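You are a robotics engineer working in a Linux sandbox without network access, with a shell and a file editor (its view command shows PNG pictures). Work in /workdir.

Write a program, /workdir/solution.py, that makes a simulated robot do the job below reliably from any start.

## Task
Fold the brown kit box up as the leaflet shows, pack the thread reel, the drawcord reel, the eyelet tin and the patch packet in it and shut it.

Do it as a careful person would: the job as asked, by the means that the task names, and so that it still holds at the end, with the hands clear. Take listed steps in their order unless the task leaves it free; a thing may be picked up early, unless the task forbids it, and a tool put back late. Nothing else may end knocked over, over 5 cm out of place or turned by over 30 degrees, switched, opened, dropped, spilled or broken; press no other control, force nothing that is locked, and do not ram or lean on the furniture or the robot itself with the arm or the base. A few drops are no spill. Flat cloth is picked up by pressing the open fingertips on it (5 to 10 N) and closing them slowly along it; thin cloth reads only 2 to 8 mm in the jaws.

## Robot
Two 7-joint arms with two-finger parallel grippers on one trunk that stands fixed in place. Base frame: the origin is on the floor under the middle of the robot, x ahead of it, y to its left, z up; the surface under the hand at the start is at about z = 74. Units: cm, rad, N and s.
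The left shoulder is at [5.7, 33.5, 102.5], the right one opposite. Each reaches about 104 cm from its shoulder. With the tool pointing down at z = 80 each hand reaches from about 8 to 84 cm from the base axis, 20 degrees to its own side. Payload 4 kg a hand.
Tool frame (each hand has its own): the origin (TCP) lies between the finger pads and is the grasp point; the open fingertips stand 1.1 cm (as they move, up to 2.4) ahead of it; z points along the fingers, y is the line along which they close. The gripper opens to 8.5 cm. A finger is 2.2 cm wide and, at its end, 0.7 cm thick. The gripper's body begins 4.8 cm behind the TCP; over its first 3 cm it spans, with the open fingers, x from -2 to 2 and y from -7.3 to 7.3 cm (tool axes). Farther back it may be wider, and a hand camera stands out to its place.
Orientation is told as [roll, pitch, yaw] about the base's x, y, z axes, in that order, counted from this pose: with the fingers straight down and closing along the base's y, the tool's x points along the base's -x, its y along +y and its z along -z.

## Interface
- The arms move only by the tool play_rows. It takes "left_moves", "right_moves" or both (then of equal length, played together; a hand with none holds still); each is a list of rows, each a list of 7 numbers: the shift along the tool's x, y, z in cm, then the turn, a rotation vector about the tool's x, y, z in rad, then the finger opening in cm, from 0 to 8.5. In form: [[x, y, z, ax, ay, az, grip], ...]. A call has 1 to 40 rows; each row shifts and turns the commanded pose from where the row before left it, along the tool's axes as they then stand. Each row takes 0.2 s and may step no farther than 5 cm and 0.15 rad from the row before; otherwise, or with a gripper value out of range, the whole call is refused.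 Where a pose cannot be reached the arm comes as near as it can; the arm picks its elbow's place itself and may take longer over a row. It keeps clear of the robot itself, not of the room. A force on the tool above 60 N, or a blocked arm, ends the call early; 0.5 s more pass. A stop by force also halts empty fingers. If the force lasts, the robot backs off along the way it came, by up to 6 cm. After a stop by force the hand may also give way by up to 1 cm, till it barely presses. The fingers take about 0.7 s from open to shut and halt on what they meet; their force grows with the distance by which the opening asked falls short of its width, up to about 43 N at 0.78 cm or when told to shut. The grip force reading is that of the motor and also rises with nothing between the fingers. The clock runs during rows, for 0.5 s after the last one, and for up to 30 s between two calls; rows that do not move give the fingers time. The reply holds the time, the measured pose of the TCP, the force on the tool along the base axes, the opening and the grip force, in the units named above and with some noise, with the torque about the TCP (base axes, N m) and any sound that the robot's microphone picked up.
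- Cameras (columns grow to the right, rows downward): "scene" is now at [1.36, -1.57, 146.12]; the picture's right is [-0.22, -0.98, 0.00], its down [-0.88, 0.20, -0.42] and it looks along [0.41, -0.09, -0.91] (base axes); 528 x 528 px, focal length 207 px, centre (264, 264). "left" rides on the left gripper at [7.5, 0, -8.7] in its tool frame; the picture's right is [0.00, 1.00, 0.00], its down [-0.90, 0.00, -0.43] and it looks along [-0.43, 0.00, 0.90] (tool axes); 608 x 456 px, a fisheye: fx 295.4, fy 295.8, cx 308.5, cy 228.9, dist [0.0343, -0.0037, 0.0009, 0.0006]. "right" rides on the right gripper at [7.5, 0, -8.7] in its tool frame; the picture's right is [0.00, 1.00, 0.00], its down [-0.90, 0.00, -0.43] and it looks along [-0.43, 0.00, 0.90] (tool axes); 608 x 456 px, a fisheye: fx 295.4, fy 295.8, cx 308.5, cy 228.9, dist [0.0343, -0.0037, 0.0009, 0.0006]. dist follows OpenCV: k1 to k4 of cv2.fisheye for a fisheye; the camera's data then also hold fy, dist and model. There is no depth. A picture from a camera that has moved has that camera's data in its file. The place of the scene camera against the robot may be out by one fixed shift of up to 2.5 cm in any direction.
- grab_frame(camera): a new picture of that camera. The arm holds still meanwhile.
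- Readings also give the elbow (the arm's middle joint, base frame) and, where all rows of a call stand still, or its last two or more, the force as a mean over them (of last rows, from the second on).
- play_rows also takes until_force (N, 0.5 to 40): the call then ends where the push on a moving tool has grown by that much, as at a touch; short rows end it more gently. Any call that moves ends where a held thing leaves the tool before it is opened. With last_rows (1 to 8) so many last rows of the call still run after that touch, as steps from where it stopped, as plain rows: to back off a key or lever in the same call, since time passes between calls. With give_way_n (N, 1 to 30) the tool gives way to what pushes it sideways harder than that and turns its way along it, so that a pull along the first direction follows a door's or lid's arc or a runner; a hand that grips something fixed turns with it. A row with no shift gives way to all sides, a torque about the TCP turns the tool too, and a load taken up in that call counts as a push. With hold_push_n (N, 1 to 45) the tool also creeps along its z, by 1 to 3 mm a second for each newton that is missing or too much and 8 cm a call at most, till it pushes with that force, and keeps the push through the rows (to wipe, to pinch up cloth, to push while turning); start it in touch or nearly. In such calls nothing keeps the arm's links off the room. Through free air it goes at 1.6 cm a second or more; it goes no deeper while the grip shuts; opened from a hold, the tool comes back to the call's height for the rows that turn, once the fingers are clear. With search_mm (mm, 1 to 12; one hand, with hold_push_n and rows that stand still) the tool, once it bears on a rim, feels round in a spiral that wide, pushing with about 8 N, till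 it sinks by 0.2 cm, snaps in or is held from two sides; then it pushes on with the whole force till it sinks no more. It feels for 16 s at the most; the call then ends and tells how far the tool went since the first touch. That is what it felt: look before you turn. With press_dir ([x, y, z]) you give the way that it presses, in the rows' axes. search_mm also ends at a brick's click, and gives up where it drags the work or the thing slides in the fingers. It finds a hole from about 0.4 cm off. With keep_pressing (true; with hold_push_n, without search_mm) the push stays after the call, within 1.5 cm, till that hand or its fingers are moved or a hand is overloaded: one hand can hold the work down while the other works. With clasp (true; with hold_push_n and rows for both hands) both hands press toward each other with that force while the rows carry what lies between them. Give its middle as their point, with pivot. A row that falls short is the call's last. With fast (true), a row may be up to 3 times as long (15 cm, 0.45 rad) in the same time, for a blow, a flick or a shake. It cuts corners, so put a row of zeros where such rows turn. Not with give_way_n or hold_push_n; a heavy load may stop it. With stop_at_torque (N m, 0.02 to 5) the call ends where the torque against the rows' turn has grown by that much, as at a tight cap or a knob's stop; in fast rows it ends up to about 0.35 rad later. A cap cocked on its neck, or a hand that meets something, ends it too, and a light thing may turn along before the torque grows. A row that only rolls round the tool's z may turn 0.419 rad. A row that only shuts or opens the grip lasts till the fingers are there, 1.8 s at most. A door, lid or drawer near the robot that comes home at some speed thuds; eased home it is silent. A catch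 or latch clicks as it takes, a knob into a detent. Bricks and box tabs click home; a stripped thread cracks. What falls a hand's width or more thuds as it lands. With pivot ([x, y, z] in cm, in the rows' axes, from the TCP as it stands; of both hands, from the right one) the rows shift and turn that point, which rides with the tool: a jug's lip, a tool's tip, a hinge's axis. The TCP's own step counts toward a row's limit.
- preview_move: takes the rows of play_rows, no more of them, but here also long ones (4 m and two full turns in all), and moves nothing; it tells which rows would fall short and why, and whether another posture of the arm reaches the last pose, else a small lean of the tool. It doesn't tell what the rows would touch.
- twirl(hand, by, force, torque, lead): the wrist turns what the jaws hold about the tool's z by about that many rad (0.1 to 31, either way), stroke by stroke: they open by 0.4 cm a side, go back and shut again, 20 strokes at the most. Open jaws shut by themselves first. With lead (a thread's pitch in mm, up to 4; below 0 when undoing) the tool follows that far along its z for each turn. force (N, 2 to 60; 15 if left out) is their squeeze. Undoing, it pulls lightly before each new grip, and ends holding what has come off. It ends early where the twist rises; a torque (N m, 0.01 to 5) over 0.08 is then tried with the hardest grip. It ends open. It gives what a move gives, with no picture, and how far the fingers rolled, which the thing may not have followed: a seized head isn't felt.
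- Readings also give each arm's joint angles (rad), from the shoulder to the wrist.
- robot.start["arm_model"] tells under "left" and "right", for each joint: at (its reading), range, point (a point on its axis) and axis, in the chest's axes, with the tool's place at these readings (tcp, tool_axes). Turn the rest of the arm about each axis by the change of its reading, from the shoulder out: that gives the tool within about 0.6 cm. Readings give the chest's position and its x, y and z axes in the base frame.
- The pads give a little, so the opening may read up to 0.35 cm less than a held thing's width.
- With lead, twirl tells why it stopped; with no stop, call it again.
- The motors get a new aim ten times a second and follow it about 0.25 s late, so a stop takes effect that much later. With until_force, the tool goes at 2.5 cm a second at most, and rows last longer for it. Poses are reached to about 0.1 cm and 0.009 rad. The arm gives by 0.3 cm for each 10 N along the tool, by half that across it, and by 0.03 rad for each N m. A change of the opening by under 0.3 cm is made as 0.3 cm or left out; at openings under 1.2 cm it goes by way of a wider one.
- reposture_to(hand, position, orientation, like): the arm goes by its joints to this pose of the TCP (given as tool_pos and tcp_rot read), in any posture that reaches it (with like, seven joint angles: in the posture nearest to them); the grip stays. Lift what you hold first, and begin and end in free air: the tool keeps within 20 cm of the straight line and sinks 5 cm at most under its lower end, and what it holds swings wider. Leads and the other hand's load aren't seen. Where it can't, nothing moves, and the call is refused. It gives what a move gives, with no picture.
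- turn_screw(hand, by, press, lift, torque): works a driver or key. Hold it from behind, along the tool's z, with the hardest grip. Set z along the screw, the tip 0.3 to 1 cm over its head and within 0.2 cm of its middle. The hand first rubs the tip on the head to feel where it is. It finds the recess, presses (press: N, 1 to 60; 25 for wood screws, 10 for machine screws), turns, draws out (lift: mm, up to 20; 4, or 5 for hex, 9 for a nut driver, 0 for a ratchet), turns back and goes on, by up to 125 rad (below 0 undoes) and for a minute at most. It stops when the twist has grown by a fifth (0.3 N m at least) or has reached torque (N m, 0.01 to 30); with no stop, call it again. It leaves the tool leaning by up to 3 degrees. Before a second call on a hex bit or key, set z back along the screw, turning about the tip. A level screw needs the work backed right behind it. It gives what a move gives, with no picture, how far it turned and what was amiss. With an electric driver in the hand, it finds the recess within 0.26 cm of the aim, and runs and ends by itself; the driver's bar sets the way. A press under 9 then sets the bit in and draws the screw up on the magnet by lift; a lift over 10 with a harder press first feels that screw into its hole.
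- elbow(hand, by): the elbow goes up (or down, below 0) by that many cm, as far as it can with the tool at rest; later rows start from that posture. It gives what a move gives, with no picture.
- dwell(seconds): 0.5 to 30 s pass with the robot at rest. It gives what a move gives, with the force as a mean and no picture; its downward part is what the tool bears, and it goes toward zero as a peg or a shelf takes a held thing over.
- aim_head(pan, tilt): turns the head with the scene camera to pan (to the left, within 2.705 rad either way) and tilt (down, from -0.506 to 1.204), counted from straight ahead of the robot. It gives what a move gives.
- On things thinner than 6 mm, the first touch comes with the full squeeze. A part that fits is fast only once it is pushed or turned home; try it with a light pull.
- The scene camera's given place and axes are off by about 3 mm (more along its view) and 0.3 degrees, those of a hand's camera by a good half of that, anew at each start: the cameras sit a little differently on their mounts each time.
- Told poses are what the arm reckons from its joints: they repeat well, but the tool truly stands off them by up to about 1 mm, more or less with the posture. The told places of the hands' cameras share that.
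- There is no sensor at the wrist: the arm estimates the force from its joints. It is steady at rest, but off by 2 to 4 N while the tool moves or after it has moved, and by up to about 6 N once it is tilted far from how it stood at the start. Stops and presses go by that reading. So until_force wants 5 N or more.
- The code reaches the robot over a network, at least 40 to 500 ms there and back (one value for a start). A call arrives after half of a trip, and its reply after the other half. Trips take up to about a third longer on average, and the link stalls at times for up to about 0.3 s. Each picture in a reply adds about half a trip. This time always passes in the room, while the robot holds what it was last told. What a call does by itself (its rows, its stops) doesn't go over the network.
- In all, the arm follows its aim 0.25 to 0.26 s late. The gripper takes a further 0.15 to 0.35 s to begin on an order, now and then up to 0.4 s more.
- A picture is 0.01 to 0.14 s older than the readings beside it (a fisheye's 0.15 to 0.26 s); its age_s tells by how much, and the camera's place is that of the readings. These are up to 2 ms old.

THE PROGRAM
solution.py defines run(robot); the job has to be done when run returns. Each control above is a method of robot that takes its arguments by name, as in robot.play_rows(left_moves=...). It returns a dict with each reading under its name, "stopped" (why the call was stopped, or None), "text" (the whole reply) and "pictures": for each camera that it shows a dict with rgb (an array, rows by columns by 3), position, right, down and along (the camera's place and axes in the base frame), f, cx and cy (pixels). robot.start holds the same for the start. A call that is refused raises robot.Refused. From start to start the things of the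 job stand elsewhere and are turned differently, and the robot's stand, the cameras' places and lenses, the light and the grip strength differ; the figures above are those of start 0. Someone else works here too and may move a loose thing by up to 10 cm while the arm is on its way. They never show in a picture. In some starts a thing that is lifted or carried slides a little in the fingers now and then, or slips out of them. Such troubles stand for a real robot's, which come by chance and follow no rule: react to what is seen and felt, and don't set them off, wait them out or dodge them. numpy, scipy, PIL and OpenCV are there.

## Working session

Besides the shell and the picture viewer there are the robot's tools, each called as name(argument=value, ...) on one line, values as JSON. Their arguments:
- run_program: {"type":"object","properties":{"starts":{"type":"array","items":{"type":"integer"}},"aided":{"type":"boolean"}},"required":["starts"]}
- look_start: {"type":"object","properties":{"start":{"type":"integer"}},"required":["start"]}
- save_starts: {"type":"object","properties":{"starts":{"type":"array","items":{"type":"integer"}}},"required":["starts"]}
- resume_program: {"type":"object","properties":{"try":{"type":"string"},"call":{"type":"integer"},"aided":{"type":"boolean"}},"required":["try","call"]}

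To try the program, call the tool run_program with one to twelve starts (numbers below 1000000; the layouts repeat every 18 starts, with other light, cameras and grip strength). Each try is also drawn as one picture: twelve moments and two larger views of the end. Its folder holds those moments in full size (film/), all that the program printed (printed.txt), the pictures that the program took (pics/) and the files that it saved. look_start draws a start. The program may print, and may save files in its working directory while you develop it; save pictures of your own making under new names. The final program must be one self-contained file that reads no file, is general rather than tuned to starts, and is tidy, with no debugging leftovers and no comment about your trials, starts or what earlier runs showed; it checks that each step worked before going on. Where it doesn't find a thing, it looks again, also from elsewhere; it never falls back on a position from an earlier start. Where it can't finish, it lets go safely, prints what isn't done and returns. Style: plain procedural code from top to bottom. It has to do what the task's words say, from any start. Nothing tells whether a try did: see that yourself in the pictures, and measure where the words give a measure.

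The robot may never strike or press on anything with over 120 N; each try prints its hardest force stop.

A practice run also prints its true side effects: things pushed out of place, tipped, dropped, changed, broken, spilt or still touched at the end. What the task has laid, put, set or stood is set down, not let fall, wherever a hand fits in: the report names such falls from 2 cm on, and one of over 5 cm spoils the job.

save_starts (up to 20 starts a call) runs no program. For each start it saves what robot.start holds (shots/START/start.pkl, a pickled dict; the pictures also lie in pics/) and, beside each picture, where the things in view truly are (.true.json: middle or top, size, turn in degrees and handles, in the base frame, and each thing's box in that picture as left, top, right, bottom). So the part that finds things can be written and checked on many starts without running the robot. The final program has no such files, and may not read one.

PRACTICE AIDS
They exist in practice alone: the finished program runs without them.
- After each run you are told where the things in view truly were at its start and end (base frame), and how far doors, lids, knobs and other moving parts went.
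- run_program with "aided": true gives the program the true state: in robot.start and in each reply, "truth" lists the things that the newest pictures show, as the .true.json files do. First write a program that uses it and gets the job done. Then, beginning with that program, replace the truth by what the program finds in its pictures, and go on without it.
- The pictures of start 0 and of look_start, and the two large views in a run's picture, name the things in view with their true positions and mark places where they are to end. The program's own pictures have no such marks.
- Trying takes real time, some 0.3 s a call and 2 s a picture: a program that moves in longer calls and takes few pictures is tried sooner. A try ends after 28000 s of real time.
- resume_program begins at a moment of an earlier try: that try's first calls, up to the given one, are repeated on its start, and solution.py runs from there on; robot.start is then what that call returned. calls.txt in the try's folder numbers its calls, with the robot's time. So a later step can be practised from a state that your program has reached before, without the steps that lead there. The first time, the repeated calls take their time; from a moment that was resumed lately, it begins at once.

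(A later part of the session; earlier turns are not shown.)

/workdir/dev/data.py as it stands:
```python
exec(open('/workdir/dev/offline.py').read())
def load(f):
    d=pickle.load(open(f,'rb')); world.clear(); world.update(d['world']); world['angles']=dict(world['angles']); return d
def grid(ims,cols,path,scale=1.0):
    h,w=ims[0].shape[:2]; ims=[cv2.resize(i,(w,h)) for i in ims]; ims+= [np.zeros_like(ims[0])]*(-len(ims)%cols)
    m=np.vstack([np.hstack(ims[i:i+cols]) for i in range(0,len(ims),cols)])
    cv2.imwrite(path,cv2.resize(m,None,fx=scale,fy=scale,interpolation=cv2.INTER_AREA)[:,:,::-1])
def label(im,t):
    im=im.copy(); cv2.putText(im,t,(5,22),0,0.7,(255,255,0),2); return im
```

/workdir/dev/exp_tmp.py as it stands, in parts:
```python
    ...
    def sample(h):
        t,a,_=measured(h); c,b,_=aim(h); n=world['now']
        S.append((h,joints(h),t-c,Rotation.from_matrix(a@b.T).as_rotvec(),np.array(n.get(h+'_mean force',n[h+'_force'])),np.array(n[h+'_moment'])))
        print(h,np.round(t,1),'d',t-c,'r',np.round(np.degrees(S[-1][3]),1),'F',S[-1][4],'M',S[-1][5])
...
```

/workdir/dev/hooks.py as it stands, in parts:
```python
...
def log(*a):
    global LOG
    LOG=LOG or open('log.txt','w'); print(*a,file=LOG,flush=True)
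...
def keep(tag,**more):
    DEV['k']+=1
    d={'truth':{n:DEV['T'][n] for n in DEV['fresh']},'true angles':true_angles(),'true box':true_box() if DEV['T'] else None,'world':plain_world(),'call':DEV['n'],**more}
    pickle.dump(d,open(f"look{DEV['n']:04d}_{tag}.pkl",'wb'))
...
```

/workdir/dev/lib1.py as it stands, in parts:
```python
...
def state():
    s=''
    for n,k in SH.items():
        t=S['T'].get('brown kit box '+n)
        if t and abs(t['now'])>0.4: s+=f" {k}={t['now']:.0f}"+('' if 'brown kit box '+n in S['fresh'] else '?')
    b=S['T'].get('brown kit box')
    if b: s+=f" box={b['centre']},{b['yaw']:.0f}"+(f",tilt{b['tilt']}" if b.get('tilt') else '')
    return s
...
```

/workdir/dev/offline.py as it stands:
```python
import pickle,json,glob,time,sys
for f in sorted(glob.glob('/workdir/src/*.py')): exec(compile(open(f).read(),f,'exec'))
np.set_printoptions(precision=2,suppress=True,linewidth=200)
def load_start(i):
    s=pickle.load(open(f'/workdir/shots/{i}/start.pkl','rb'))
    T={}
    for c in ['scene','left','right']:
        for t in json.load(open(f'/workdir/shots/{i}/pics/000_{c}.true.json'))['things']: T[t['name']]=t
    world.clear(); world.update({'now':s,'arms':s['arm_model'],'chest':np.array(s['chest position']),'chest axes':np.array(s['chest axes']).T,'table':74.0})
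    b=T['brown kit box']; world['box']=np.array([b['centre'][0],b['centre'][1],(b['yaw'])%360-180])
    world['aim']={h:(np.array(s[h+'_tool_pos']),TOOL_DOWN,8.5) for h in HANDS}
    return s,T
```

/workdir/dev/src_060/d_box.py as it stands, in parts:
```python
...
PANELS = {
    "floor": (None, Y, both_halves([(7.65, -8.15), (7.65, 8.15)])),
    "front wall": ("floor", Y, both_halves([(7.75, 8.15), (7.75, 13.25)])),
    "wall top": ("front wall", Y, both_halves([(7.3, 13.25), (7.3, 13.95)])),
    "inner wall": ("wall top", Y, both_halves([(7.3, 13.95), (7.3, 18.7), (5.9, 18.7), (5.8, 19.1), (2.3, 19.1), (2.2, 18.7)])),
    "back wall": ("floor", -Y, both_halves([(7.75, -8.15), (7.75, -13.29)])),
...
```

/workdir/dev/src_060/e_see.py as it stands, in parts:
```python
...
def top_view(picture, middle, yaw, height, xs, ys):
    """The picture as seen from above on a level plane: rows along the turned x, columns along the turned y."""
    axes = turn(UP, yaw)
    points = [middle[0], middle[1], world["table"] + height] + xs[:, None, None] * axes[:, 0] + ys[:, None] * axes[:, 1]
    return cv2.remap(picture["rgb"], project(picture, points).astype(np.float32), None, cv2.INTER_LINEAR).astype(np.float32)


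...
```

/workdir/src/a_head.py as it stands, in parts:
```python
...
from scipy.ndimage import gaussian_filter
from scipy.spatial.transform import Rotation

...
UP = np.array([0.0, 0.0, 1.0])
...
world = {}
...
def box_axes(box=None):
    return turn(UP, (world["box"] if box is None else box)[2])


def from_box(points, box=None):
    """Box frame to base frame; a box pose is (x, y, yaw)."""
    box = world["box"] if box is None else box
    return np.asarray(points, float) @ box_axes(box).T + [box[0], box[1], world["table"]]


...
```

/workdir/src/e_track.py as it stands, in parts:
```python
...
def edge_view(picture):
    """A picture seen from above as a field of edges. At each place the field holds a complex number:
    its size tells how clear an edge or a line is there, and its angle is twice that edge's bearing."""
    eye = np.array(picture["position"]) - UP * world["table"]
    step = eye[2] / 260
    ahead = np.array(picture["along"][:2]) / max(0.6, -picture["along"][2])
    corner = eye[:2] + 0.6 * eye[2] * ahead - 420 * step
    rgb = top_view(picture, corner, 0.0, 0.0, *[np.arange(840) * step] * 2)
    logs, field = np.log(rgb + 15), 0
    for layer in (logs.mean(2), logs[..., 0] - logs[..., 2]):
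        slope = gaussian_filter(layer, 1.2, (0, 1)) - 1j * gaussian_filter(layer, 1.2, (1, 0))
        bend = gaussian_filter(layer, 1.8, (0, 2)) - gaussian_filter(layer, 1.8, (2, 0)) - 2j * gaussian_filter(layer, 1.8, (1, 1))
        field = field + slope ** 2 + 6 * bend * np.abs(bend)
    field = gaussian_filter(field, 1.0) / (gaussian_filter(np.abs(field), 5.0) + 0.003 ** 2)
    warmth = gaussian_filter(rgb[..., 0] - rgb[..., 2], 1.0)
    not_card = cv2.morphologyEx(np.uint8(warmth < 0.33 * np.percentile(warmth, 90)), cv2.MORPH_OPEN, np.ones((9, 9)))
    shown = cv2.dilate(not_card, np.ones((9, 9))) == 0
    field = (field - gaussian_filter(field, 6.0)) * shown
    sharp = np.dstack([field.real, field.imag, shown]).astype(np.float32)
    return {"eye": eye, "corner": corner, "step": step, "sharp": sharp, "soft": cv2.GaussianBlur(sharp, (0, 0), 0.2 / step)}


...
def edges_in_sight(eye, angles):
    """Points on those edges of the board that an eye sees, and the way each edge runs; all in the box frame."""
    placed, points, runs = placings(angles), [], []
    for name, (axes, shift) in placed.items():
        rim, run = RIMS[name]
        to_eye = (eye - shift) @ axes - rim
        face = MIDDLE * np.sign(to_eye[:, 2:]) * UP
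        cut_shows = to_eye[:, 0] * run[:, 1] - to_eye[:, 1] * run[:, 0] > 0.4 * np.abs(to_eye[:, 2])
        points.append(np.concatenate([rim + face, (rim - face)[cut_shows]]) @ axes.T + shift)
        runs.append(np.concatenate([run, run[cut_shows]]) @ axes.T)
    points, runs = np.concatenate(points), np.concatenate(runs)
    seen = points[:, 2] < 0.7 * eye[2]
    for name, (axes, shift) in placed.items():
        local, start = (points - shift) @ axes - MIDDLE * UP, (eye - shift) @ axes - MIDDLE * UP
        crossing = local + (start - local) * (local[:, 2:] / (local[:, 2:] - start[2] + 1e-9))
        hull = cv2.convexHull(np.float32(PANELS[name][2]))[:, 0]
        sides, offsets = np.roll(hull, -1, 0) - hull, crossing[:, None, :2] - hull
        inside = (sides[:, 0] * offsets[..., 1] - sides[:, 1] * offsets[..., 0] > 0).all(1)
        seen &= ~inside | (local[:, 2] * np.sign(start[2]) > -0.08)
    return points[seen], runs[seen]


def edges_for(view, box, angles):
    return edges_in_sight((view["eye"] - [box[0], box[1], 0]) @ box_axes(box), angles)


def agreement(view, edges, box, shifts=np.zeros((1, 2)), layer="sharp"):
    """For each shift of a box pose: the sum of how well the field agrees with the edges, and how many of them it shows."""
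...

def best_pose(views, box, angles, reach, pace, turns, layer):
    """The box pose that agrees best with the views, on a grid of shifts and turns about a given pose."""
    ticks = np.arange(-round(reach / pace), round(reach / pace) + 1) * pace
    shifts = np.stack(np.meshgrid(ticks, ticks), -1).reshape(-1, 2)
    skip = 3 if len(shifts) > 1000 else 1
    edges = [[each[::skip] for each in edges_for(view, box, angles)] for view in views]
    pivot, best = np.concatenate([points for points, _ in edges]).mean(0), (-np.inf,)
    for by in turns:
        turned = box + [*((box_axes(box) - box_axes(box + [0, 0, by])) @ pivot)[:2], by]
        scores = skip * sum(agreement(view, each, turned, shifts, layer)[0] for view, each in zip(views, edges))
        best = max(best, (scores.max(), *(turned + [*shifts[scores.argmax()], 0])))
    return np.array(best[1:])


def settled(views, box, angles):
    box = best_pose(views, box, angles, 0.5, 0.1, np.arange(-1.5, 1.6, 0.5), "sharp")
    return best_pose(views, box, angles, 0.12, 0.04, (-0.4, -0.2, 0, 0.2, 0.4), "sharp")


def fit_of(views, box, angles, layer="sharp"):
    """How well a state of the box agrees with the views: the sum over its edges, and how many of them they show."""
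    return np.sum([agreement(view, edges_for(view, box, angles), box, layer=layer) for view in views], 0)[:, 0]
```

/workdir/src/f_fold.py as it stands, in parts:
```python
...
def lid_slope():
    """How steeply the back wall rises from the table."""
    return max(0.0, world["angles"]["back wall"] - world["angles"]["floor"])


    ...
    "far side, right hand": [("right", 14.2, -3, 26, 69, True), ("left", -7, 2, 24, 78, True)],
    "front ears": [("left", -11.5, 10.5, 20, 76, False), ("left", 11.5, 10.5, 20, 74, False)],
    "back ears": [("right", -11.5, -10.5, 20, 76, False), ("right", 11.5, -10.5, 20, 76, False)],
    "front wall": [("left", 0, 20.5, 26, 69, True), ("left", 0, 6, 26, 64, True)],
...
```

View /workdir/pics/m.png

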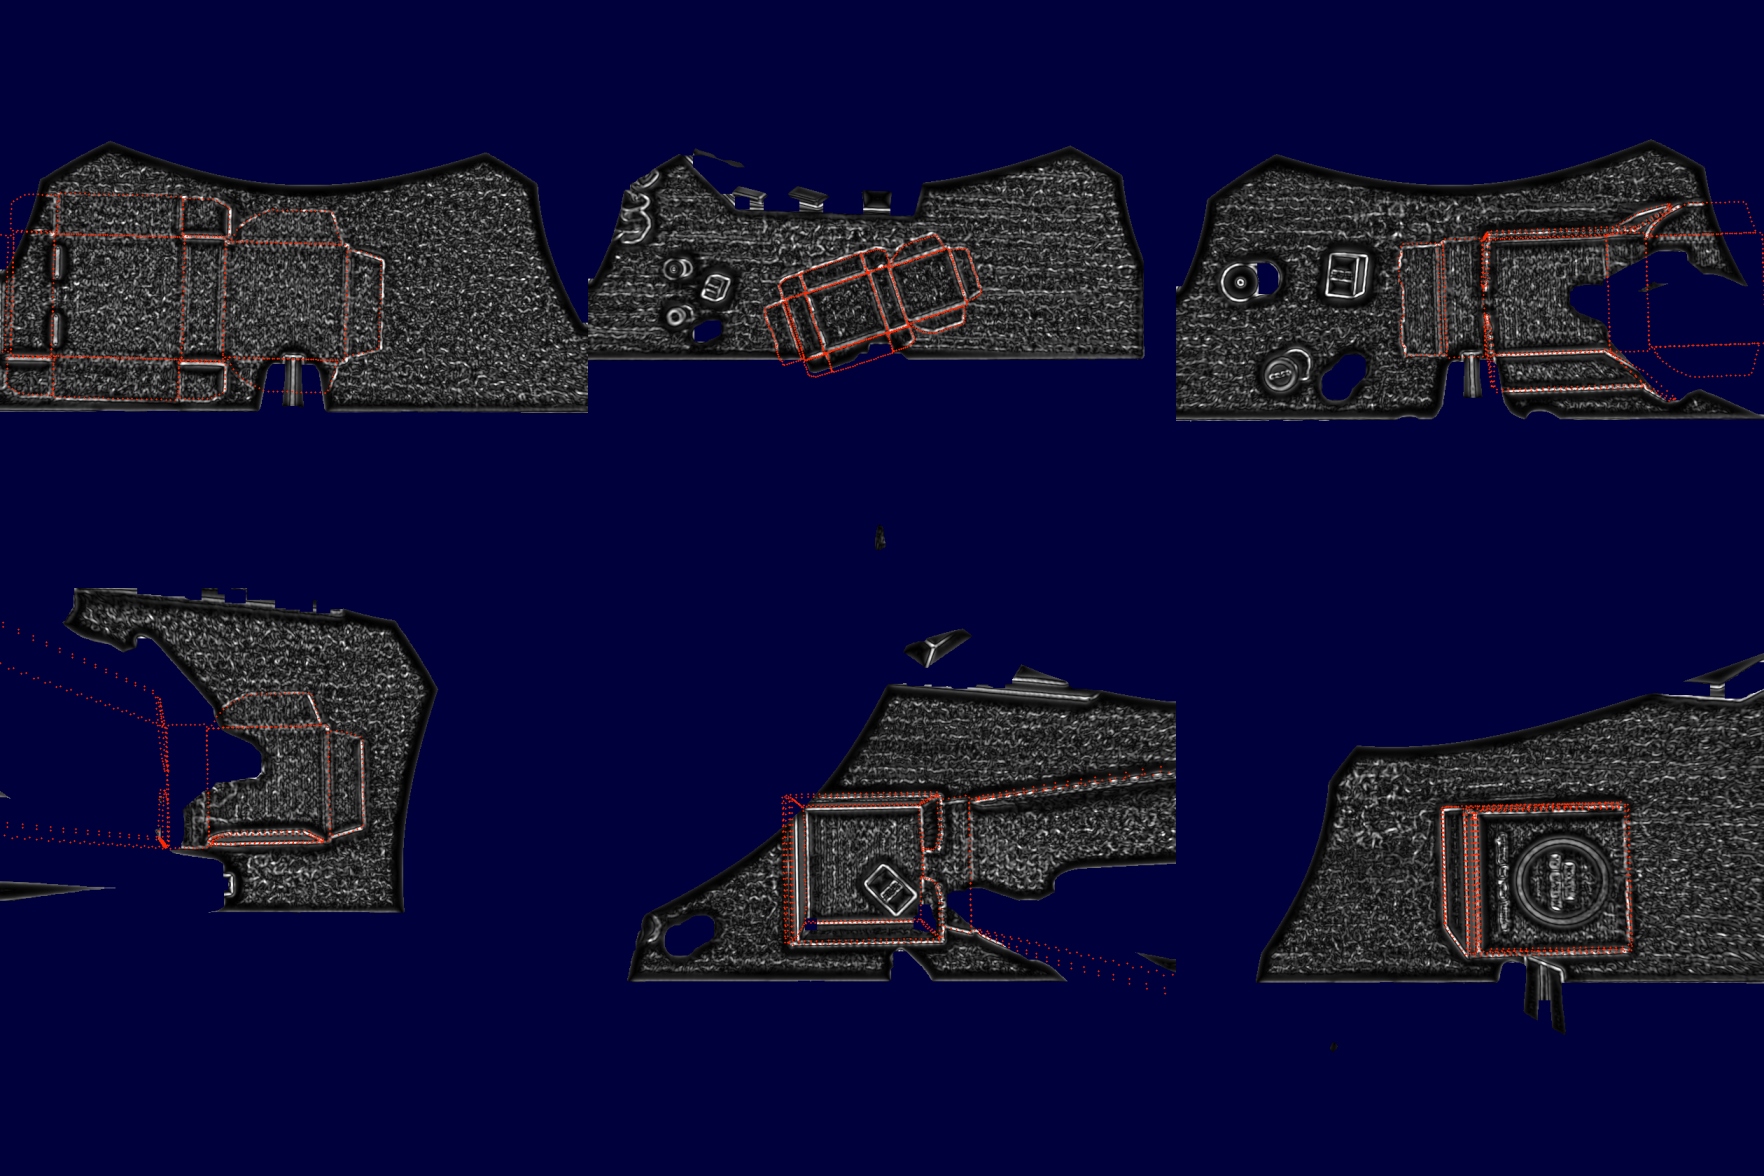

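```bash
cd /workdir && python - <<'E'
p='src/e_track.py'; s=open(p).read()
a=s.index("    field = gaussian_filter(field, 1.0) /"); b=s.index("    sharp = np.dstack")
s=s[:a]+'''    warmth = gaussian_filter(rgb[..., 0] - rgb[..., 2], 1.0)
    not_card = cv2.morphologyEx(np.uint8(warmth < 0.33 * np.percentile(warmth, 97)), cv2.MORPH_OPEN, np.ones((9, 9)))
    shown = cv2.dilate(not_card, np.ones((DIL, DIL))) == 0
    grain = np.median(np.abs(field[shown])) if shown.any() else 1.0
    field = gaussian_filter(field, 1.0) / (gaussian_filter(np.abs(field), NB) + GR * grain)
    field = (field - gaussian_filter(field, 6.0)) * shown
'''+s[b:]
s=s.replace("logs[..., 0] - logs[..., 2]):","CW * (logs[..., 0] - logs[..., 2])):").replace("6 * bend","BW_ * bend")
s+="DIL,NB,GR,CW,BW_=9,5.0,2.0,1.0,6\n"
open(p,'w').write(s)
E
cat > dev/tune.py <<'E'
exec(open('/workdir/dev/data.py').read())
import random
F=sorted(glob.glob('runs/06[01]_start*/look*_look.pkl')+glob.glob('runs/059_start1/look*_look.pkl')); random.seed(1); F=random.sample(F,44)
def truth_of(d):
    A=dict(dict.fromkeys(PANELS,0.),**world['angles']); A.update(d['true angles']); return d['true box'],A
for cfg in eval(sys.argv[1]):
    DIL,NB,GR,CW,BW_=cfg; R=[]
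    for f in F:
        d=load(f); b,A=truth_of(d)
        if b is None: continue
        v=edge_view(d['pics'][0]); s=settled([v],b,A); e=edges_for(v,s,A); t=np.arange(-10,10.1,0.4); S=np.stack(np.meshgrid(t,t),-1).reshape(-1,2)
        true=agreement(v,e,s,layer='soft')[0][0]; far=np.linalg.norm(S,axis=1)>1.5
        false=max(agreement(v,e,s+[0,0,y],S[far],'soft')[0].max() for y in (0,))
        other_=max(agreement(v,e,s+[0,0,y],S,'soft')[0].max() for y in (-12,7))
        R.append((false/true,other_/true))
    R=np.array(R); print(cfg,'shifted',np.percentile(R[:,0],[50,90,100]),'turned',np.percentile(R[:,1],[50,90,100]),flush=True)
E
export OMP_NUM_THREADS=1; python dev/tune.py '[(9,5,0.3,1,6),(9,5,2,1,6),(9,5,6,1,6),(9,8,2,1,6),(5,5,2,1,6)]' > /tmp/a.txt & python dev/tune.py '[(9,5,2,0.4,6),(9,5,2,0,6),(9,5,2,0.4,0),(9,5,2,0.4,15),(9,3.5,2,0.4,6)]' > /tmp/b.txt; wait; cat /tmp/a.txt /tmp/b.txt
```

```text
(9, 5, 0.3, 1, 6) shifted [0.52 0.66 0.78] turned [0.19 0.27 0.43]
(9, 5, 2, 1, 6) shifted [0.52 0.65 0.75] turned [0.19 0.25 0.43]
(9, 5, 6, 1, 6) shifted [0.52 0.63 0.76] turned [0.2  0.28 0.46]
(9, 8, 2, 1, 6) shifted [0.52 0.66 0.78] turned [0.2  0.27 0.47]
(5, 5, 2, 1, 6) shifted [0.52 0.64 0.9 ] turned [0.2  0.27 0.43]
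(9, 5, 2, 0.4, 6) shifted [0.51 0.64 0.75] turned [0.19 0.27 0.39]
(9, 5, 2, 0, 6) shifted [0.51 0.64 0.72] turned [0.2  0.27 0.37]
(9, 5, 2, 0.4, 0) shifted [0.53 0.67 0.83] turned [0.23 0.3  0.39]
(9, 5, 2, 0.4, 15) shifted [0.53 0.66 0.93] turned [0.2  0.31 0.39]
(9, 3.5, 2, 0.4, 6) shifted [0.5  0.63 0.72] turned [0.19 0.27 0.39]
```

```bash
cd /workdir && python - <<'E'
p='src/e_track.py'; s=open(p).read()
a=s.index("    logs, field ="); b=s.index("    warmth =")
s=s[:a]+'''    light = np.log(rgb + 15).mean(2)
    slope = gaussian_filter(light, 1.2, (0, 1)) - 1j * gaussian_filter(light, 1.2, (1, 0))
    bend = gaussian_filter(light, 1.8, (0, 2)) - gaussian_filter(light, 1.8, (2, 0)) - 2j * gaussian_filter(light, 1.8, (1, 1))
    field = slope ** 2 + 6 * bend * np.abs(bend)
'''+s[b:]
s=s.replace("(DIL, DIL)","(9, 9)").replace(", NB) + GR *",", 4.0) + 3 *").replace("DIL,NB,GR,CW,BW_=9,5.0,2.0,1.0,6\n","")
s=s.replace('''def best_pose(views, box, angles, reach, pace, turns, layer):
    """The box pose that agrees best with the views, on a grid of shifts and turns about a given pose."""''','''def best_pose(views, box, angles, reach, pace, turns, layer="sharp"):
    """The box pose that agrees best with the views, on a grid of shifts and turns about a given pose."""''')
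a=s.index("def settled"); b=s.index("def fit_of")
s=s[:a]+'''def settled(views, box, angles):
    box = best_pose(views, box, angles, 0.6, 0.1, np.arange(-2, 2.1, 0.5))
    return best_pose(views, box, angles, 0.09, 0.03, (-0.3, -0.15, 0, 0.15, 0.3))


'''+s[b:]+'''

def states_of(name):
    """The ways in which a part may stand, each given as the angles that go with it."""
    if name == "floor":
        return [{"floor": share * a, "back wall": a} for a in np.arange(0, 60, 2.0) for share in (0, 1)]
    if name == "lid":
        return [{"back wall": b, "lid": a} for b in np.arange(43, 92, 4.5) for a in np.arange(30, 96, 4.0)]
    if name == "front wall":
        return [{"front wall": a, "wall top": top, "inner wall": inner} for a in np.arange(0, 91, 5.0)
                for top, inner in ((0, 0), (2, 30), (10, 55), (25, 70), (40, 78), (50, 92), (86, 94))]
    return [{name: a} for a in np.arange(-60 * ("ear" in name), 126, 3.0)]


def best_angles(views, box, angles, states, layer):
    """Of the given states, the one that agrees best with the views; in doubt, the one nearest to the expected angles."""
    def merit(state):
        change = sum(abs(state[name] - world["angles"][name]) for name in state)
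        return fit_of(views, box, {**angles, **state}, layer)[0] - min(3.0, 0.06 * change)

    return {**angles, **max([{name: angles[name] for name in states[0]}, *states], key=merit)}


def fit_box(views, box, names, reach, turns):
    """Search for the box about a pose, and for the angles of the named parts. Gives pose, angles and the fit's quality."""
    def scanned(box, angles):
        for name in names:
            angles = best_angles(views, box, angles, states_of(name), "soft")
        return angles

    found = []
    for angles in [world["angles"]] + [scanned(box, world["angles"])] * bool(names):
        pose = best_pose(views, box, angles, reach, 0.45, np.arange(-turns, turns + 0.1, 2.0), "soft")
        found.append((fit_of(views, pose, angles, "soft")[0], pose, angles))
    _, box, angles = max(found, key=lambda each: each[0])
    box = settled(views, box, angles)
    angles = scanned(box, angles)
    box = settled(views, box, angles)
    for name in names:
        tied = [name] if name != "floor" else ["back wall"] + ["floor"] * bool(angles["floor"])
        angles = best_angles(views, box, angles, [{each: angles[each] + by for each in tied} for by in np.arange(-4, 4.1, 0.8)], "sharp")
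    total, count = fit_of(views, box, angles)
    return box, angles, total / max(count, 100)
'''
open(p,'w').write(s)
E
cat > dev/evalbox.py <<'E'
exec(open('/workdir/dev/data.py').read())
def truth_of(d):
    A=dict(dict.fromkeys(PANELS,0.),**world['angles']); A.update(d['true angles']); return d['true box'],A
for run in sys.argv[1:]:
    out=[]; F=sorted(glob.glob(f'runs/{run}/look*_look.pkl'))
    for f in F:
        d=load(f); b,A=truth_of(d); names=list(d['names']); p=d['pics'][0]
        if b is None: continue
        if 'side' in ''.join(names[:1]): names+=[names[0].split()[0]+e for e in (' front ear',' back ear')]
        if 20<world['angles']['back wall']<80 and 'floor' not in names: names=['floor']+names
        if A['lid']>30 and 'lid' not in names: world['angles'].update({'back wall':91.,'lid':72.}); names=[]
        t=time.time(); v=edge_view(p); s,a,q=fit_box([v],world['box'],names,11,20); t=time.time()-t
        lifts=np.arange(-0.8,0.81,0.1); e=edges_for(v,s,a); sc=[]
        for L in lifts:
            v2=dict(v,eye=v['eye']-L*UP); k=v2['eye'][2]/v['eye'][2]; v2['step']=v['step']*k; v2['corner']=v['eye'][:2]+(v['corner']-v['eye'][:2])*k
            s2=best_pose([v2],s,a,0.4,0.04,[0]); sc.append((fit_of([v2],s2,a)[0],L,s2))
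        _,L,s2=max(sc,key=lambda x:x[0]); c=np.array([0,-7 if a['floor']<10 else -18,0])
        out.append(dict(f=f,hand=d['hand'],names=names,err=from_box(c,s)-from_box(c,b),err3=from_box(c,s2)-from_box(c,b)+L*UP,yaw=s[2]-b[2],q=q,t=t,axes=np.array([p['right'],p['down'],p['along']]),
            ang={n:(a[n],A[n]) for n in names+['back wall']*('floor' in names or 'lid' in names)}))
    pickle.dump(out,open(f'/tmp/eval_{run}.pkl','wb'))
E
cat > dev/evalshow.py <<'E'
import pickle,sys,numpy as np
np.set_printoptions(precision=2,suppress=True,linewidth=200)
AE={}
for run in sys.argv[1:]:
    O=pickle.load(open(f'/tmp/eval_{run}.pkl','rb')); s=f"{run} n{len(O)} q{np.percentile([o['q'] for o in O],[0,50])} t{np.mean([o['t'] for o in O]):.1f}"
    for h in ('left','right'):
        H=[o for o in O if o['hand']==h and np.linalg.norm(o['err'])<1.2]; off=np.median([o['axes']@o['err3'] for o in H],0); R=np.array([o['err3']-off@o['axes'] for o in H])
        s+=f" | {h[0]} off{off} res{R.std(0)} max{np.abs(R[:,:2]).max():.2f} yaw{np.abs([o['yaw'] for o in H]).max():.1f}"
    print(s)
    for o in O:
        bad={n:(round(a),round(t)) for n,(a,t) in o['ang'].items() if abs(a-t)>(9 if t<0 else 5)}
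        for n,(a,t) in o['ang'].items():
            if t>15: AE.setdefault(n.split()[-1],[]).append(a-t)
        if np.linalg.norm(o['err'])>0.8 or bad or abs(o['yaw'])>1.5: print('    ',o['f'][-13:-9],o['hand'][0],o['err'][:2],round(o['yaw'],1),round(o['q'],2),bad)
print({n:(len(v),np.percentile(v,[5,50,95])) for n,v in AE.items()})
E
export OMP_NUM_THREADS=1; time (python dev/evalbox.py 061_start2 061_start13 & python dev/evalbox.py 061_start5 059_start1; wait); python dev/evalshow.py 061_start2 061_start13 061_start5 059_start1
```

```text
Traceback (most recent call last):
  File "/workdir/dev/evalbox.py", line 12, in <module>
    t=time.time(); v=edge_view(p); s,a,q=fit_box([v],world['box'],names,11,20); t=time.time()-t
                                         ~~~~~~~^^^^^^^^^^^^^^^^^^^^^^^^^^^^^^
  File "/workdir/src/e_track.py", line 133, in fit_box
    for angles in [world["angles"]] + [scanned(box, world["angles"])] * bool(names):
                                       ~~~~~~~^^^^^^^^^^^^^^^^^^^^^^
  File "/workdir/src/e_track.py", line 129, in scanned
    angles = best_angles(views, box, angles, states_of(name), "soft")
  File "/workdir/src/e_track.py", line 122, in best_angles
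    return {**angles, **max([{name: angles[name] for name in states[0]}, *states], key=merit)}
                        ~~~^^^^^^^^^^^^^^^^^^^^^^^^^^^^^^^^^^^^^^^^^^^^^^^^^^^^^^^^^^^^^^^^^^
  File "/workdir/src/e_track.py", line 120, in merit
    return fit_of(views, box, {**angles, **state}, layer)[0] - min(3.0, 0.06 * change)
           ~~~~~~^^^^^^^^^^^^^^^^^^^^^^^^^^^^^^^^^^^^^^^^
  File "/workdir/src/e_track.py", line 101, in fit_of
    return np.sum([agreement(view, edges_for(view, box, angles), box, layer=layer) for view in views], 0)[:, 0]
                   ~~~~~~~~~^^^^^^^^^^^^^^^^^^^^^^^^^^^^^^^^^^^^^^^^^^^^^^^^^^^^^^
  File "/workdir/src/e_track.py", line 76, in agreement
    found = cv2.remap(view[layer], columns, rows, cv2.INTER_LINEAR)
cv2.error: OpenCV(4.12.0) /io/opencv/modules/imgproc/src/imgwarp.cpp:1703: error: (-215:Assertion failed) !_map1.empty() in function 'remap'

Traceback (most recent call last):
  File "/workdir/dev/evalbox.py", line 12, in <module>
    t=time.time(); v=edge_view(p); s,a,q=fit_box([v],world['box'],names,11,20); t=time.time()-t
                                         ~~~~~~~^^^^^^^^^^^^^^^^^^^^^^^^^^^^^^
  File "/workdir/src/e_track.py", line 133, in fit_box
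    for angles in [world["angles"]] + [scanned(box, world["angles"])] * bool(names):
                                       ~~~~~~~^^^^^^^^^^^^^^^^^^^^^^
  File "/workdir/src/e_track.py", line 129, in scanned
    angles = best_angles(views, box, angles, states_of(name), "soft")
  File "/workdir/src/e_track.py", line 122, in best_angles
    return {**angles, **max([{name: angles[name] for name in states[0]}, *states], key=merit)}
                        ~~~^^^^^^^^^^^^^^^^^^^^^^^^^^^^^^^^^^^^^^^^^^^^^^^^^^^^^^^^^^^^^^^^^^
  File "/workdir/src/e_track.py", line 120, in merit
    return fit_of(views, box, {**angles, **state}, layer)[0] - min(3.0, 0.06 * change)
           ~~~~~~^^^^^^^^^^^^^^^^^^^^^^^^^^^^^^^^^^^^^^^^
  File "/workdir/src/e_track.py", line 101, in fit_of
    return np.sum([agreement(view, edges_for(view, box, angles), box, layer=layer) for view in views], 0)[:, 0]
                   ~~~~~~~~~^^^^^^^^^^^^^^^^^^^^^^^^^^^^^^^^^^^^^^^^^^^^^^^^^^^^^^
  File "/workdir/src/e_track.py", line 76, in agreement
    found = cv2.remap(view[layer], columns, rows, cv2.INTER_LINEAR)
cv2.error: OpenCV(4.12.0) /io/opencv/modules/imgproc/src/imgwarp.cpp:1703: error: (-215:Assertion failed) !_map1.empty() in function 'remap'


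real	0m41.749s
user	1m21.942s
sys	0m0.713s
Traceback (most recent call last):
  File "/workdir/dev/evalshow.py", line 5, in <module>
    O=pickle.load(open(f'/tmp/eval_{run}.pkl','rb')); s=f"{run} n{len(O)} q{np.percentile([o['q'] for o in O],[0,50])} t{np.mean([o['t'] for o in O]):.1f}"
                  ~~~~^^^^^^^^^^^^^^^^^^^^^^^^^^^^^
FileNotFoundError: [Errno 2] No such file or directory: '/tmp/eval_061_start2.pkl'
```

```bash
cd /workdir && python - <<'E'
p='src/e_track.py'; s=open(p).read()
s=s.replace("    return points[seen], runs[seen]\n","    seen[0] |= not seen.any()\n    return points[seen], runs[seen]\n")
open(p,'w').write(s)
E
export OMP_NUM_THREADS=1; time (python dev/evalbox.py 061_start2 061_start13 2>&1 | tail -2 & python dev/evalbox.py 061_start5 059_start1 2>&1 | tail -2; wait); python dev/evalshow.py 061_start2 061_start13 061_start5 059_start1
```

```text
061_start2 n39 q[0.21 0.37] t1.1 | l off[-0.05  0.16  0.45] res[0.12 0.18 0.17] max0.63 yaw0.5 | r off[ 0.13  0.17 -0.15] res[0.06 0.11 0.12] max0.28 yaw0.6
     0047 l [-0.27 -0.4 ] 0.1 0.42 {'near side': (78, 91), 'near front ear': (-1, -32), 'near back ear': (-20, -32)}
     0071 r [-0.32  0.35] -0.3 0.33 {'far side': (78, 90), 'far front ear': (102, -28), 'far back ear': (1, -28)}
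     0092 l [-0.21  0.  ] 0.1 0.38 {'far front ear': (1, 86), 'far side': (90, 84)}
     0112 r [-0.09  0.12] 0.3 0.33 {'near back ear': (100, 90), 'near side': (-53, 83)}
     0202 r [0.05 0.08] -0.3 0.34 {'floor': (31, 40), 'near wing': (81, 0), 'back wall': (31, 40)}
     0215 r [0.02 0.07] 0.0 0.57 {'near wing': (78, 91)}
     0221 r [-0.08  0.1 ] -0.5 0.58 {'near wing': (77, 99)}
     0230 r [-0.22  0.14] -0.4 0.39 {'far wing': (80, 0)}
     0243 r [-0.06  0.14] 0.4 0.58 {'floor': (0, 40), 'far wing': (77, 90), 'back wall': (2, 40)}
     0249 r [-0.17  0.13] 0.5 0.6 {'floor': (0, 40), 'far wing': (80, 99), 'back wall': (1, 40)}
     0259 r [-0.13 -0.03] -0.1 0.56 {'floor': (0, 40), 'flap': (82, 0), 'back wall': (0, 40)}
     0272 r [-0.12  0.11] -0.2 0.56 {'floor': (0, 40), 'back wall': (0, 40)}
     0291 l [-0.2  -0.47] 0.2 0.32 {'back wall': (20, 41)}
     0333 l [-0.14 -0.12] 0.3 0.26 {'back wall': (56, 41)}
     0351 l [2.24 0.01] 0.1 0.27 {}
061_start13 n38 q[0.19 0.35] t1.1 | l off[-0.22 -0.22  0.54] res[0.27 0.31 0.21] max1.04 yaw1.0 | r off[-0.02 -0.35 -0.2 ] res[0.06 0.08 0.08] max0.24 yaw0.4
     0033 l [-0.38  0.41] -0.1 0.3 {'near side': (79, 0)}
     0046 l [-1.34  5.38] 0.6 0.33 {'near front ear': (0, -33), 'near back ear': (-1, -33)}
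     0069 r [ 0.03 -0.35] 0.1 0.5 {'far side': (78, 89), 'far front ear': (104, -28), 'far back ear': (2, -28)}
     0078 l [-0.03  0.95] -0.3 0.33 {'near side': (99, 91)}
     0090 l [-0.12  0.22] 0.1 0.31 {'far front ear': (-2, 85), 'near side': (96, 84), 'far side': (90, 84)}
     0110 r [0.31 0.18] 0.4 0.39 {'far back ear': (-3, 87)}
     0181 r [ 0.2  -0.43] -0.0 0.46 {'near wing': (81, 0)}
     0194 r [ 0.19 -0.35] -0.1 0.59 {'near wing': (78, 91)}
     0200 r [ 0.02 -0.43] 0.1 0.63 {'near wing': (76, 99)}
     0210 r [ 0.13 -0.47] 0.2 0.49 {'floor': (30, 40), 'far wing': (82, 0), 'back wall': (30, 40)}
     0223 r [ 0.03 -0.43] -0.1 0.68 {'far wing': (79, 89)}
     0229 r [ 0.07 -0.48] 0.0 0.74 {'far wing': (79, 99)}
     0239 r [0.3  0.08] -0.2 0.57 {'floor': (20, 40), 'back wall': (20, 40)}
     0252 r [0.29 0.14] 0.0 0.52 {'floor': (62, 40), 'back wall': (62, 40)}
     0299 l [-0.15 -0.04] -0.1 0.19 {'back wall': (4, 41)}
     0313 l [-0.27 -0.54] -0.0 0.2 {'back wall': (18, 41)}
     0322 l [-0.1   0.07] 0.4 0.35 {'back wall': (35, 41)}
061_start5 n38 q[0.18 0.43] t1.1 | l off[-0.1   0.13 -0.18] res[0.36 0.13 0.22] max1.13 yaw1.9 | r off[-0.02 -0.2  -0.02] res[0.08 0.22 0.08] max0.88 yaw0.5
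     0016 l [0.   0.05] -0.5 0.3 {'near side': (-59, 0), 'near front ear': (6, 0)}
     0029 l [-0.1   0.14] -0.6 0.34 {'near side': (78, 92), 'near front ear': (-2, -37), 'near back ear': (-5, -37)}
     0057 r [ 0.04 -0.04] -0.5 0.43 {'far side': (80, 0)}
     0070 r [ 0.15 -0.  ] -0.4 0.46 {'far front ear': (94, -33)}
     0091 l [-0.25 -0.07] -0.6 0.44 {'far front ear': (-8, 88), 'near side': (-57, 85)}
     0111 r [-0.1   0.18] -0.4 0.47 {'near back ear': (-1, 90), 'near side': (95, 83)}
     0187 r [ 0.19 -0.2 ] -0.1 0.46 {'near wing': (81, 0)}
     0200 r [ 0.18 -0.23] 0.0 0.62 {'near wing': (78, 90)}
     0206 r [ 0.17 -0.2 ] -0.2 0.68 {'near wing': (78, 99)}
     0216 r [ 0.08 -0.16] -0.1 0.5 {'floor': (33, 40), 'far wing': (83, 0), 'back wall': (33, 40)}
     0229 r [ 0.1  -0.18] -0.1 0.69 {'far wing': (78, 90)}
     0235 r [ 0.19 -0.13] -0.2 0.7 {'far wing': (76, 99)}
     0246 r [0.27 0.01] -0.2 0.59 {'floor': (6, 40), 'back wall': (6, 40)}
     0259 r [ 0.47 -0.87] -0.4 0.39 {'floor': (0, 40), 'back wall': (0, 40)}
     0278 l [-0.12 -0.04] -0.2 0.27 {'back wall': (2, 41)}
     0292 l [-0.23  0.21] 1.9 0.21 {}
     0320 l [0.84 0.19] -0.1 0.18 {'back wall': (19, 41)}
     0338 l [1.13 0.31] -0.3 0.3 {}
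059_start1 n42 q[0.21 0.4 ] t1.1 | l off[0.1  0.03 0.14] res[0.08 0.12 0.12] max0.33 yaw0.8 | r off[-0.07 -0.06  0.13] res[0.12 0.16 0.11] max0.48 yaw1.3
     0016 l [-0.   -0.14] -0.1 0.42 {'near side': (78, 0)}
     0029 l [ 0.13 -0.19] 0.3 0.45 {'near side': (81, 92), 'near front ear': (0, -38), 'near back ear': (0, -38)}
     0039 r [0.28 0.06] -0.5 0.38 {'far side': (80, 0)}
     0052 r [0.28 0.1 ] -0.2 0.35 {'far front ear': (98, -37)}
     0074 l [-0.01 -0.06] 0.1 0.58 {'near front ear': (96, 91)}
     0102 r [0.11 0.13] -0.5 0.26 {'far side': (88, 81)}
     0229 r [ 0.53 -0.11] -1.3 0.38 {'floor': (6, 40), 'near wing': (82, 0), 'back wall': (6, 40)}
     0242 r [-0.04 -0.01] 0.1 0.54 {'near wing': (81, 92)}
     0248 r [ 0.01 -0.06] -0.0 0.58 {'near wing': (80, 99)}
     0272 r [ 0.35 -0.06] -0.9 0.57 {'far wing': (81, 91)}
     0288 r [ 0.07 -0.14] -0.2 0.55 {'floor': (0, 40), 'back wall': (-3, 40)}
     0301 r [-0.02  0.17] -0.1 0.4 {'floor': (0, 40), 'back wall': (-3, 40)}
     0349 l [ 0.2  -0.26] -0.8 0.43 {'back wall': (28, 41)}
     0395 l [ 2.99 -0.36] 0.1 0.21 {}
{'side': (42, array([-13.65,   0.  ,   8.33])), 'ear': (18, array([-91.23,   0.55,   5.92])), 'floor': (52, array([-40.  ,   0.  ,   3.56])), 'wall': (80, array([-40.2 ,  -0.25,   3.32])), 'wing': (16, array([-22.37, -13.55,  -7.7 ])), 'flap': (4, array([-3.52, -2.05, -1.51])), 'lid': (4, array([0.56, 1.  , 1.19]))}
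real	1m41.908s
user	3m18.121s
sys	0m1.275s
```

```bash
cd /workdir && sed -i 's/^from scipy.spatial.transform import Rotation/from scipy.spatial import cKDTree\n&/' src/a_head.py && python - <<'E'
p='src/e_track.py'; s=open(p).read()
a=s.index("def edges_for"); b=s.index("def best_pose")
s=s[:a]+'''def cast_down(eye, points, runs):
    """Where edges lie on the table as an eye sees them and the way they run there, as complex numbers, and how much they are enlarged."""
    rays = points - eye
    scale = -eye[2] / rays[:, 2]
    runs = (runs - rays * runs[:, 2:] / rays[:, 2:]) @ [1, 1j, 0]
    return (eye + rays * scale[:, None]) @ [1, 1j, 0], runs / (np.abs(runs) + 1e-6), scale


def edges_for(view, box, angles):
    """The edges in sight in a view, each with a weight: edges that fall on one line in the view share it."""
    eye = (view["eye"] - [box[0], box[1], 0]) @ box_axes(box)
    points, runs = edges_in_sight(eye, angles)
    places, ways, scale = cast_down(eye, points, runs)
    i, j = cKDTree(np.column_stack([places.real, places.imag])).query_pairs(1.0, output_type="ndarray").T
    apart = (places[j] - places[i]) * np.conj(ways[i])
    overlap = np.maximum(0, 1 - np.abs(apart.real) / (0.6 * scale[i])) * np.exp(-(apart.imag / (SW * view["step"])) ** 2) \\
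        * (ways[j] * np.conj(ways[i])).real ** 4
    return points, runs, 1 / (1 + np.bincount(np.concatenate([i, j]), np.tile(overlap, 2), len(points)))


def agreement(view, edges, box, shifts=np.zeros((1, 2)), layer="sharp"):
    """For each shift of a box pose: the sum of how well the field agrees with the edges, and how many of them it shows."""
    points, runs, weights = edges
    places, ways, scale = cast_down(view["eye"], points @ box_axes(box).T + [box[0], box[1], 0], runs @ box_axes(box).T)
    rows, columns = (np.float32((part - view["corner"][k]) / view["step"]) + np.float32(shifts[:, k:k + 1]) * np.float32(scale / view["step"])
                     for k, part in enumerate((places.real, places.imag)))
    found = cv2.remap(view[layer], columns, rows, cv2.INTER_LINEAR)
    doubled = np.complex64(weights * ways ** 2)
    return found[..., 0] @ doubled.real + found[..., 1] @ doubled.imag, found[..., 2] @ np.float32(weights)


'''+s[b:]
s=s.replace("[points for points, _ in edges]","[each[0] for each in edges]")
s=s.replace('''    if name == "floor":
        return [{"floor": share * a, "back wall": a} for a in np.arange(0, 60, 2.0) for share in (0, 1)]
''','''    if name == "floor":
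        return [{"floor": share * a, "back wall": a} for a in np.arange(35, 48, 1.5) for share in (0, 1)]
''').replace('np.arange(-60 * ("ear" in name), 126, 3.0)','np.arange(-54 * ("ear" in name), 126, 3.0)')
s+="SW=4.0\n"
open(p,'w').write(s)
p='dev/evalbox.py'; s=open(p).read()
s=s.replace("if 20<world['angles']['back wall']<80 and 'floor' not in names: names=['floor']+names","if 20<world['angles']['back wall']<80 and not names and world['angles']['floor']>5: names=['floor']")
open(p,'w').write(s)
E
export OMP_NUM_THREADS=1; (python dev/evalbox.py 061_start2 061_start13 2>&1 | tail -2 & python dev/evalbox.py 061_start5 059_start1 2>&1 | tail -2; wait); python dev/evalshow.py 061_start2 061_start13 061_start5 059_start1
```

```text
061_start2 n39 q[0.19 0.37] t1.0 | l off[-0.04  0.16  0.5 ] res[0.09 0.12 0.13] max0.33 yaw0.5 | r off[ 0.13  0.19 -0.15] res[0.06 0.1  0.08] max0.28 yaw0.6
     0047 l [-0.14 -0.4 ] 0.1 0.39 {'near back ear': (-2, -32)}
     0071 r [-0.35  0.39] -0.0 0.39 {'far front ear': (95, -28)}
     0112 r [-0.15  0.12] 0.4 0.28 {'far back ear': (93, 88)}
     0351 l [ 1.58 -0.01] -0.0 0.19 {}
061_start13 n38 q[0.17 0.35] t1.1 | l off[-0.19 -0.24  0.51] res[0.28 0.19 0.23] max1.02 yaw0.8 | r off[-0.03 -0.36 -0.19] res[0.06 0.09 0.1 ] max0.24 yaw0.5
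     0033 l [-1.18  5.17] 1.1 0.26 {'near side': (53, 0)}
     0046 l [-1.3   5.41] 0.8 0.33 {'near front ear': (0, -33), 'near back ear': (-1, -33)}
     0069 r [ 0.02 -0.32] 0.1 0.54 {'far front ear': (98, -28)}
     0090 l [-0.03  0.15] 0.4 0.3 {'far front ear': (99, 85), 'near side': (113, 84)}
     0110 r [0.34 0.11] 0.5 0.38 {'near side': (93, 83)}
     0210 r [ 0.14 -0.5 ] 0.1 0.54 {'far wing': (7, 0)}
     0271 l [-1.14  2.66] -2.0 0.17 {}
     0299 l [-1.16 -1.84] -1.4 0.17 {}
     0331 l [1.11 0.39] 0.1 0.23 {}
061_start5 n38 q[0.17 0.42] t1.0 | l off[-0.12  0.13 -0.29] res[0.07 0.12 0.15] max0.42 yaw0.9 | r off[-0.02 -0.18  0.  ] res[0.05 0.09 0.1 ] max0.27 yaw0.4
     0016 l [0.   0.05] -0.5 0.25 {'near side': (-44, 0), 'near front ear': (6, 0)}
     0029 l [-0.07  0.13] 0.1 0.35 {'near back ear': (1, -37)}
     0070 r [0.15 0.03] -0.4 0.5 {'far front ear': (95, -33)}
     0111 r [-0.1   0.08] -0.4 0.49 {'far back ear': (71, 86)}
     0187 r [ 0.13 -0.23] -0.3 0.53 {'near wing': (6, 0)}
     0216 r [ 0.11 -0.13] -0.1 0.54 {'far wing': (7, 0)}
059_start1 n42 q[0.11 0.42] t1.1 | l off[0.1  0.05 0.16] res[0.08 0.15 0.14] max0.38 yaw0.5 | r off[-0.11 -0.11  0.21] res[0.09 0.14 0.19] max0.29 yaw0.9
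     0029 l [ 0.13 -0.23] 0.5 0.45 {'near back ear': (0, -38)}
     0052 r [0.3  0.11] -0.2 0.39 {'far front ear': (98, -37)}
     0074 l [-0.03 -0.09] 0.1 0.61 {'near front ear': (96, 91)}
     0102 r [0.12 0.14] -0.5 0.29 {'far side': (88, 81)}
     0395 l [0.72 8.53] -0.2 0.11 {}
{'side': (42, array([-2.68,  0.  ,  7.58])), 'ear': (18, array([-3.91,  1.45,  6.64])), 'floor': (20, array([-1.22,  0.3 ,  3.24])), 'wall': (28, array([-0.93,  0.  ,  2.69])), 'wing': (16, array([-0.68, -0.05,  0.77])), 'flap': (4, array([-3.72, -2.9 , -0.97])), 'lid': (4, array([0.56, 1.05, 1.54]))}
```

```bash
cd /workdir && cat > dev/showbox.py <<'E'
exec(open('/workdir/dev/data.py').read())
ims=[]
for a in sys.argv[1:]:
    run,n=a.split(':'); d=load(glob.glob(f'runs/{run}/look{int(n):04d}*')[0]); p=d['pics'][0]
    A=dict(world['angles']); A.update(d['true angles']); b=d['true box']; v=edge_view(p); b=settled([v],b,A); e=edges_for(v,b,A)
    F=v['sharp']; g=np.arange(840)*v['step']; rgb=top_view(p,v['corner'],0,0,g,g).astype(np.uint8)
    im=np.dstack([np.clip(np.hypot(F[...,0],F[...,1])*130,0,255)]*3).astype(np.uint8); im[F[...,2]==0]=(0,0,70)
    q=cast_down(v['eye'],e[0]@box_axes(b).T+[b[0],b[1],0],e[1])[0]; q=(np.c_[q.real,q.imag]-v['corner'])/v['step']
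    for r,c in q: cv2.circle(im,(int(round(c)),int(round(r))),1,(255,40,0),-1)
    c=np.clip(((from_box([0,0,0],b)[:2]-v['corner'])/v['step']).astype(int),215,625)
    ims.append(np.vstack([label(x[c[0]-200:c[0]+200,c[1]-215:c[1]+215][::-1,::-1].copy(),a[4:]) for x in (rgb,im)]))
grid(ims,4,'pics/m.png',1.0)
E
python dev/showbox.py 061_start13:33 061_start13:90 061_start13:299 061_start2:71
```

```text
(no output)
```

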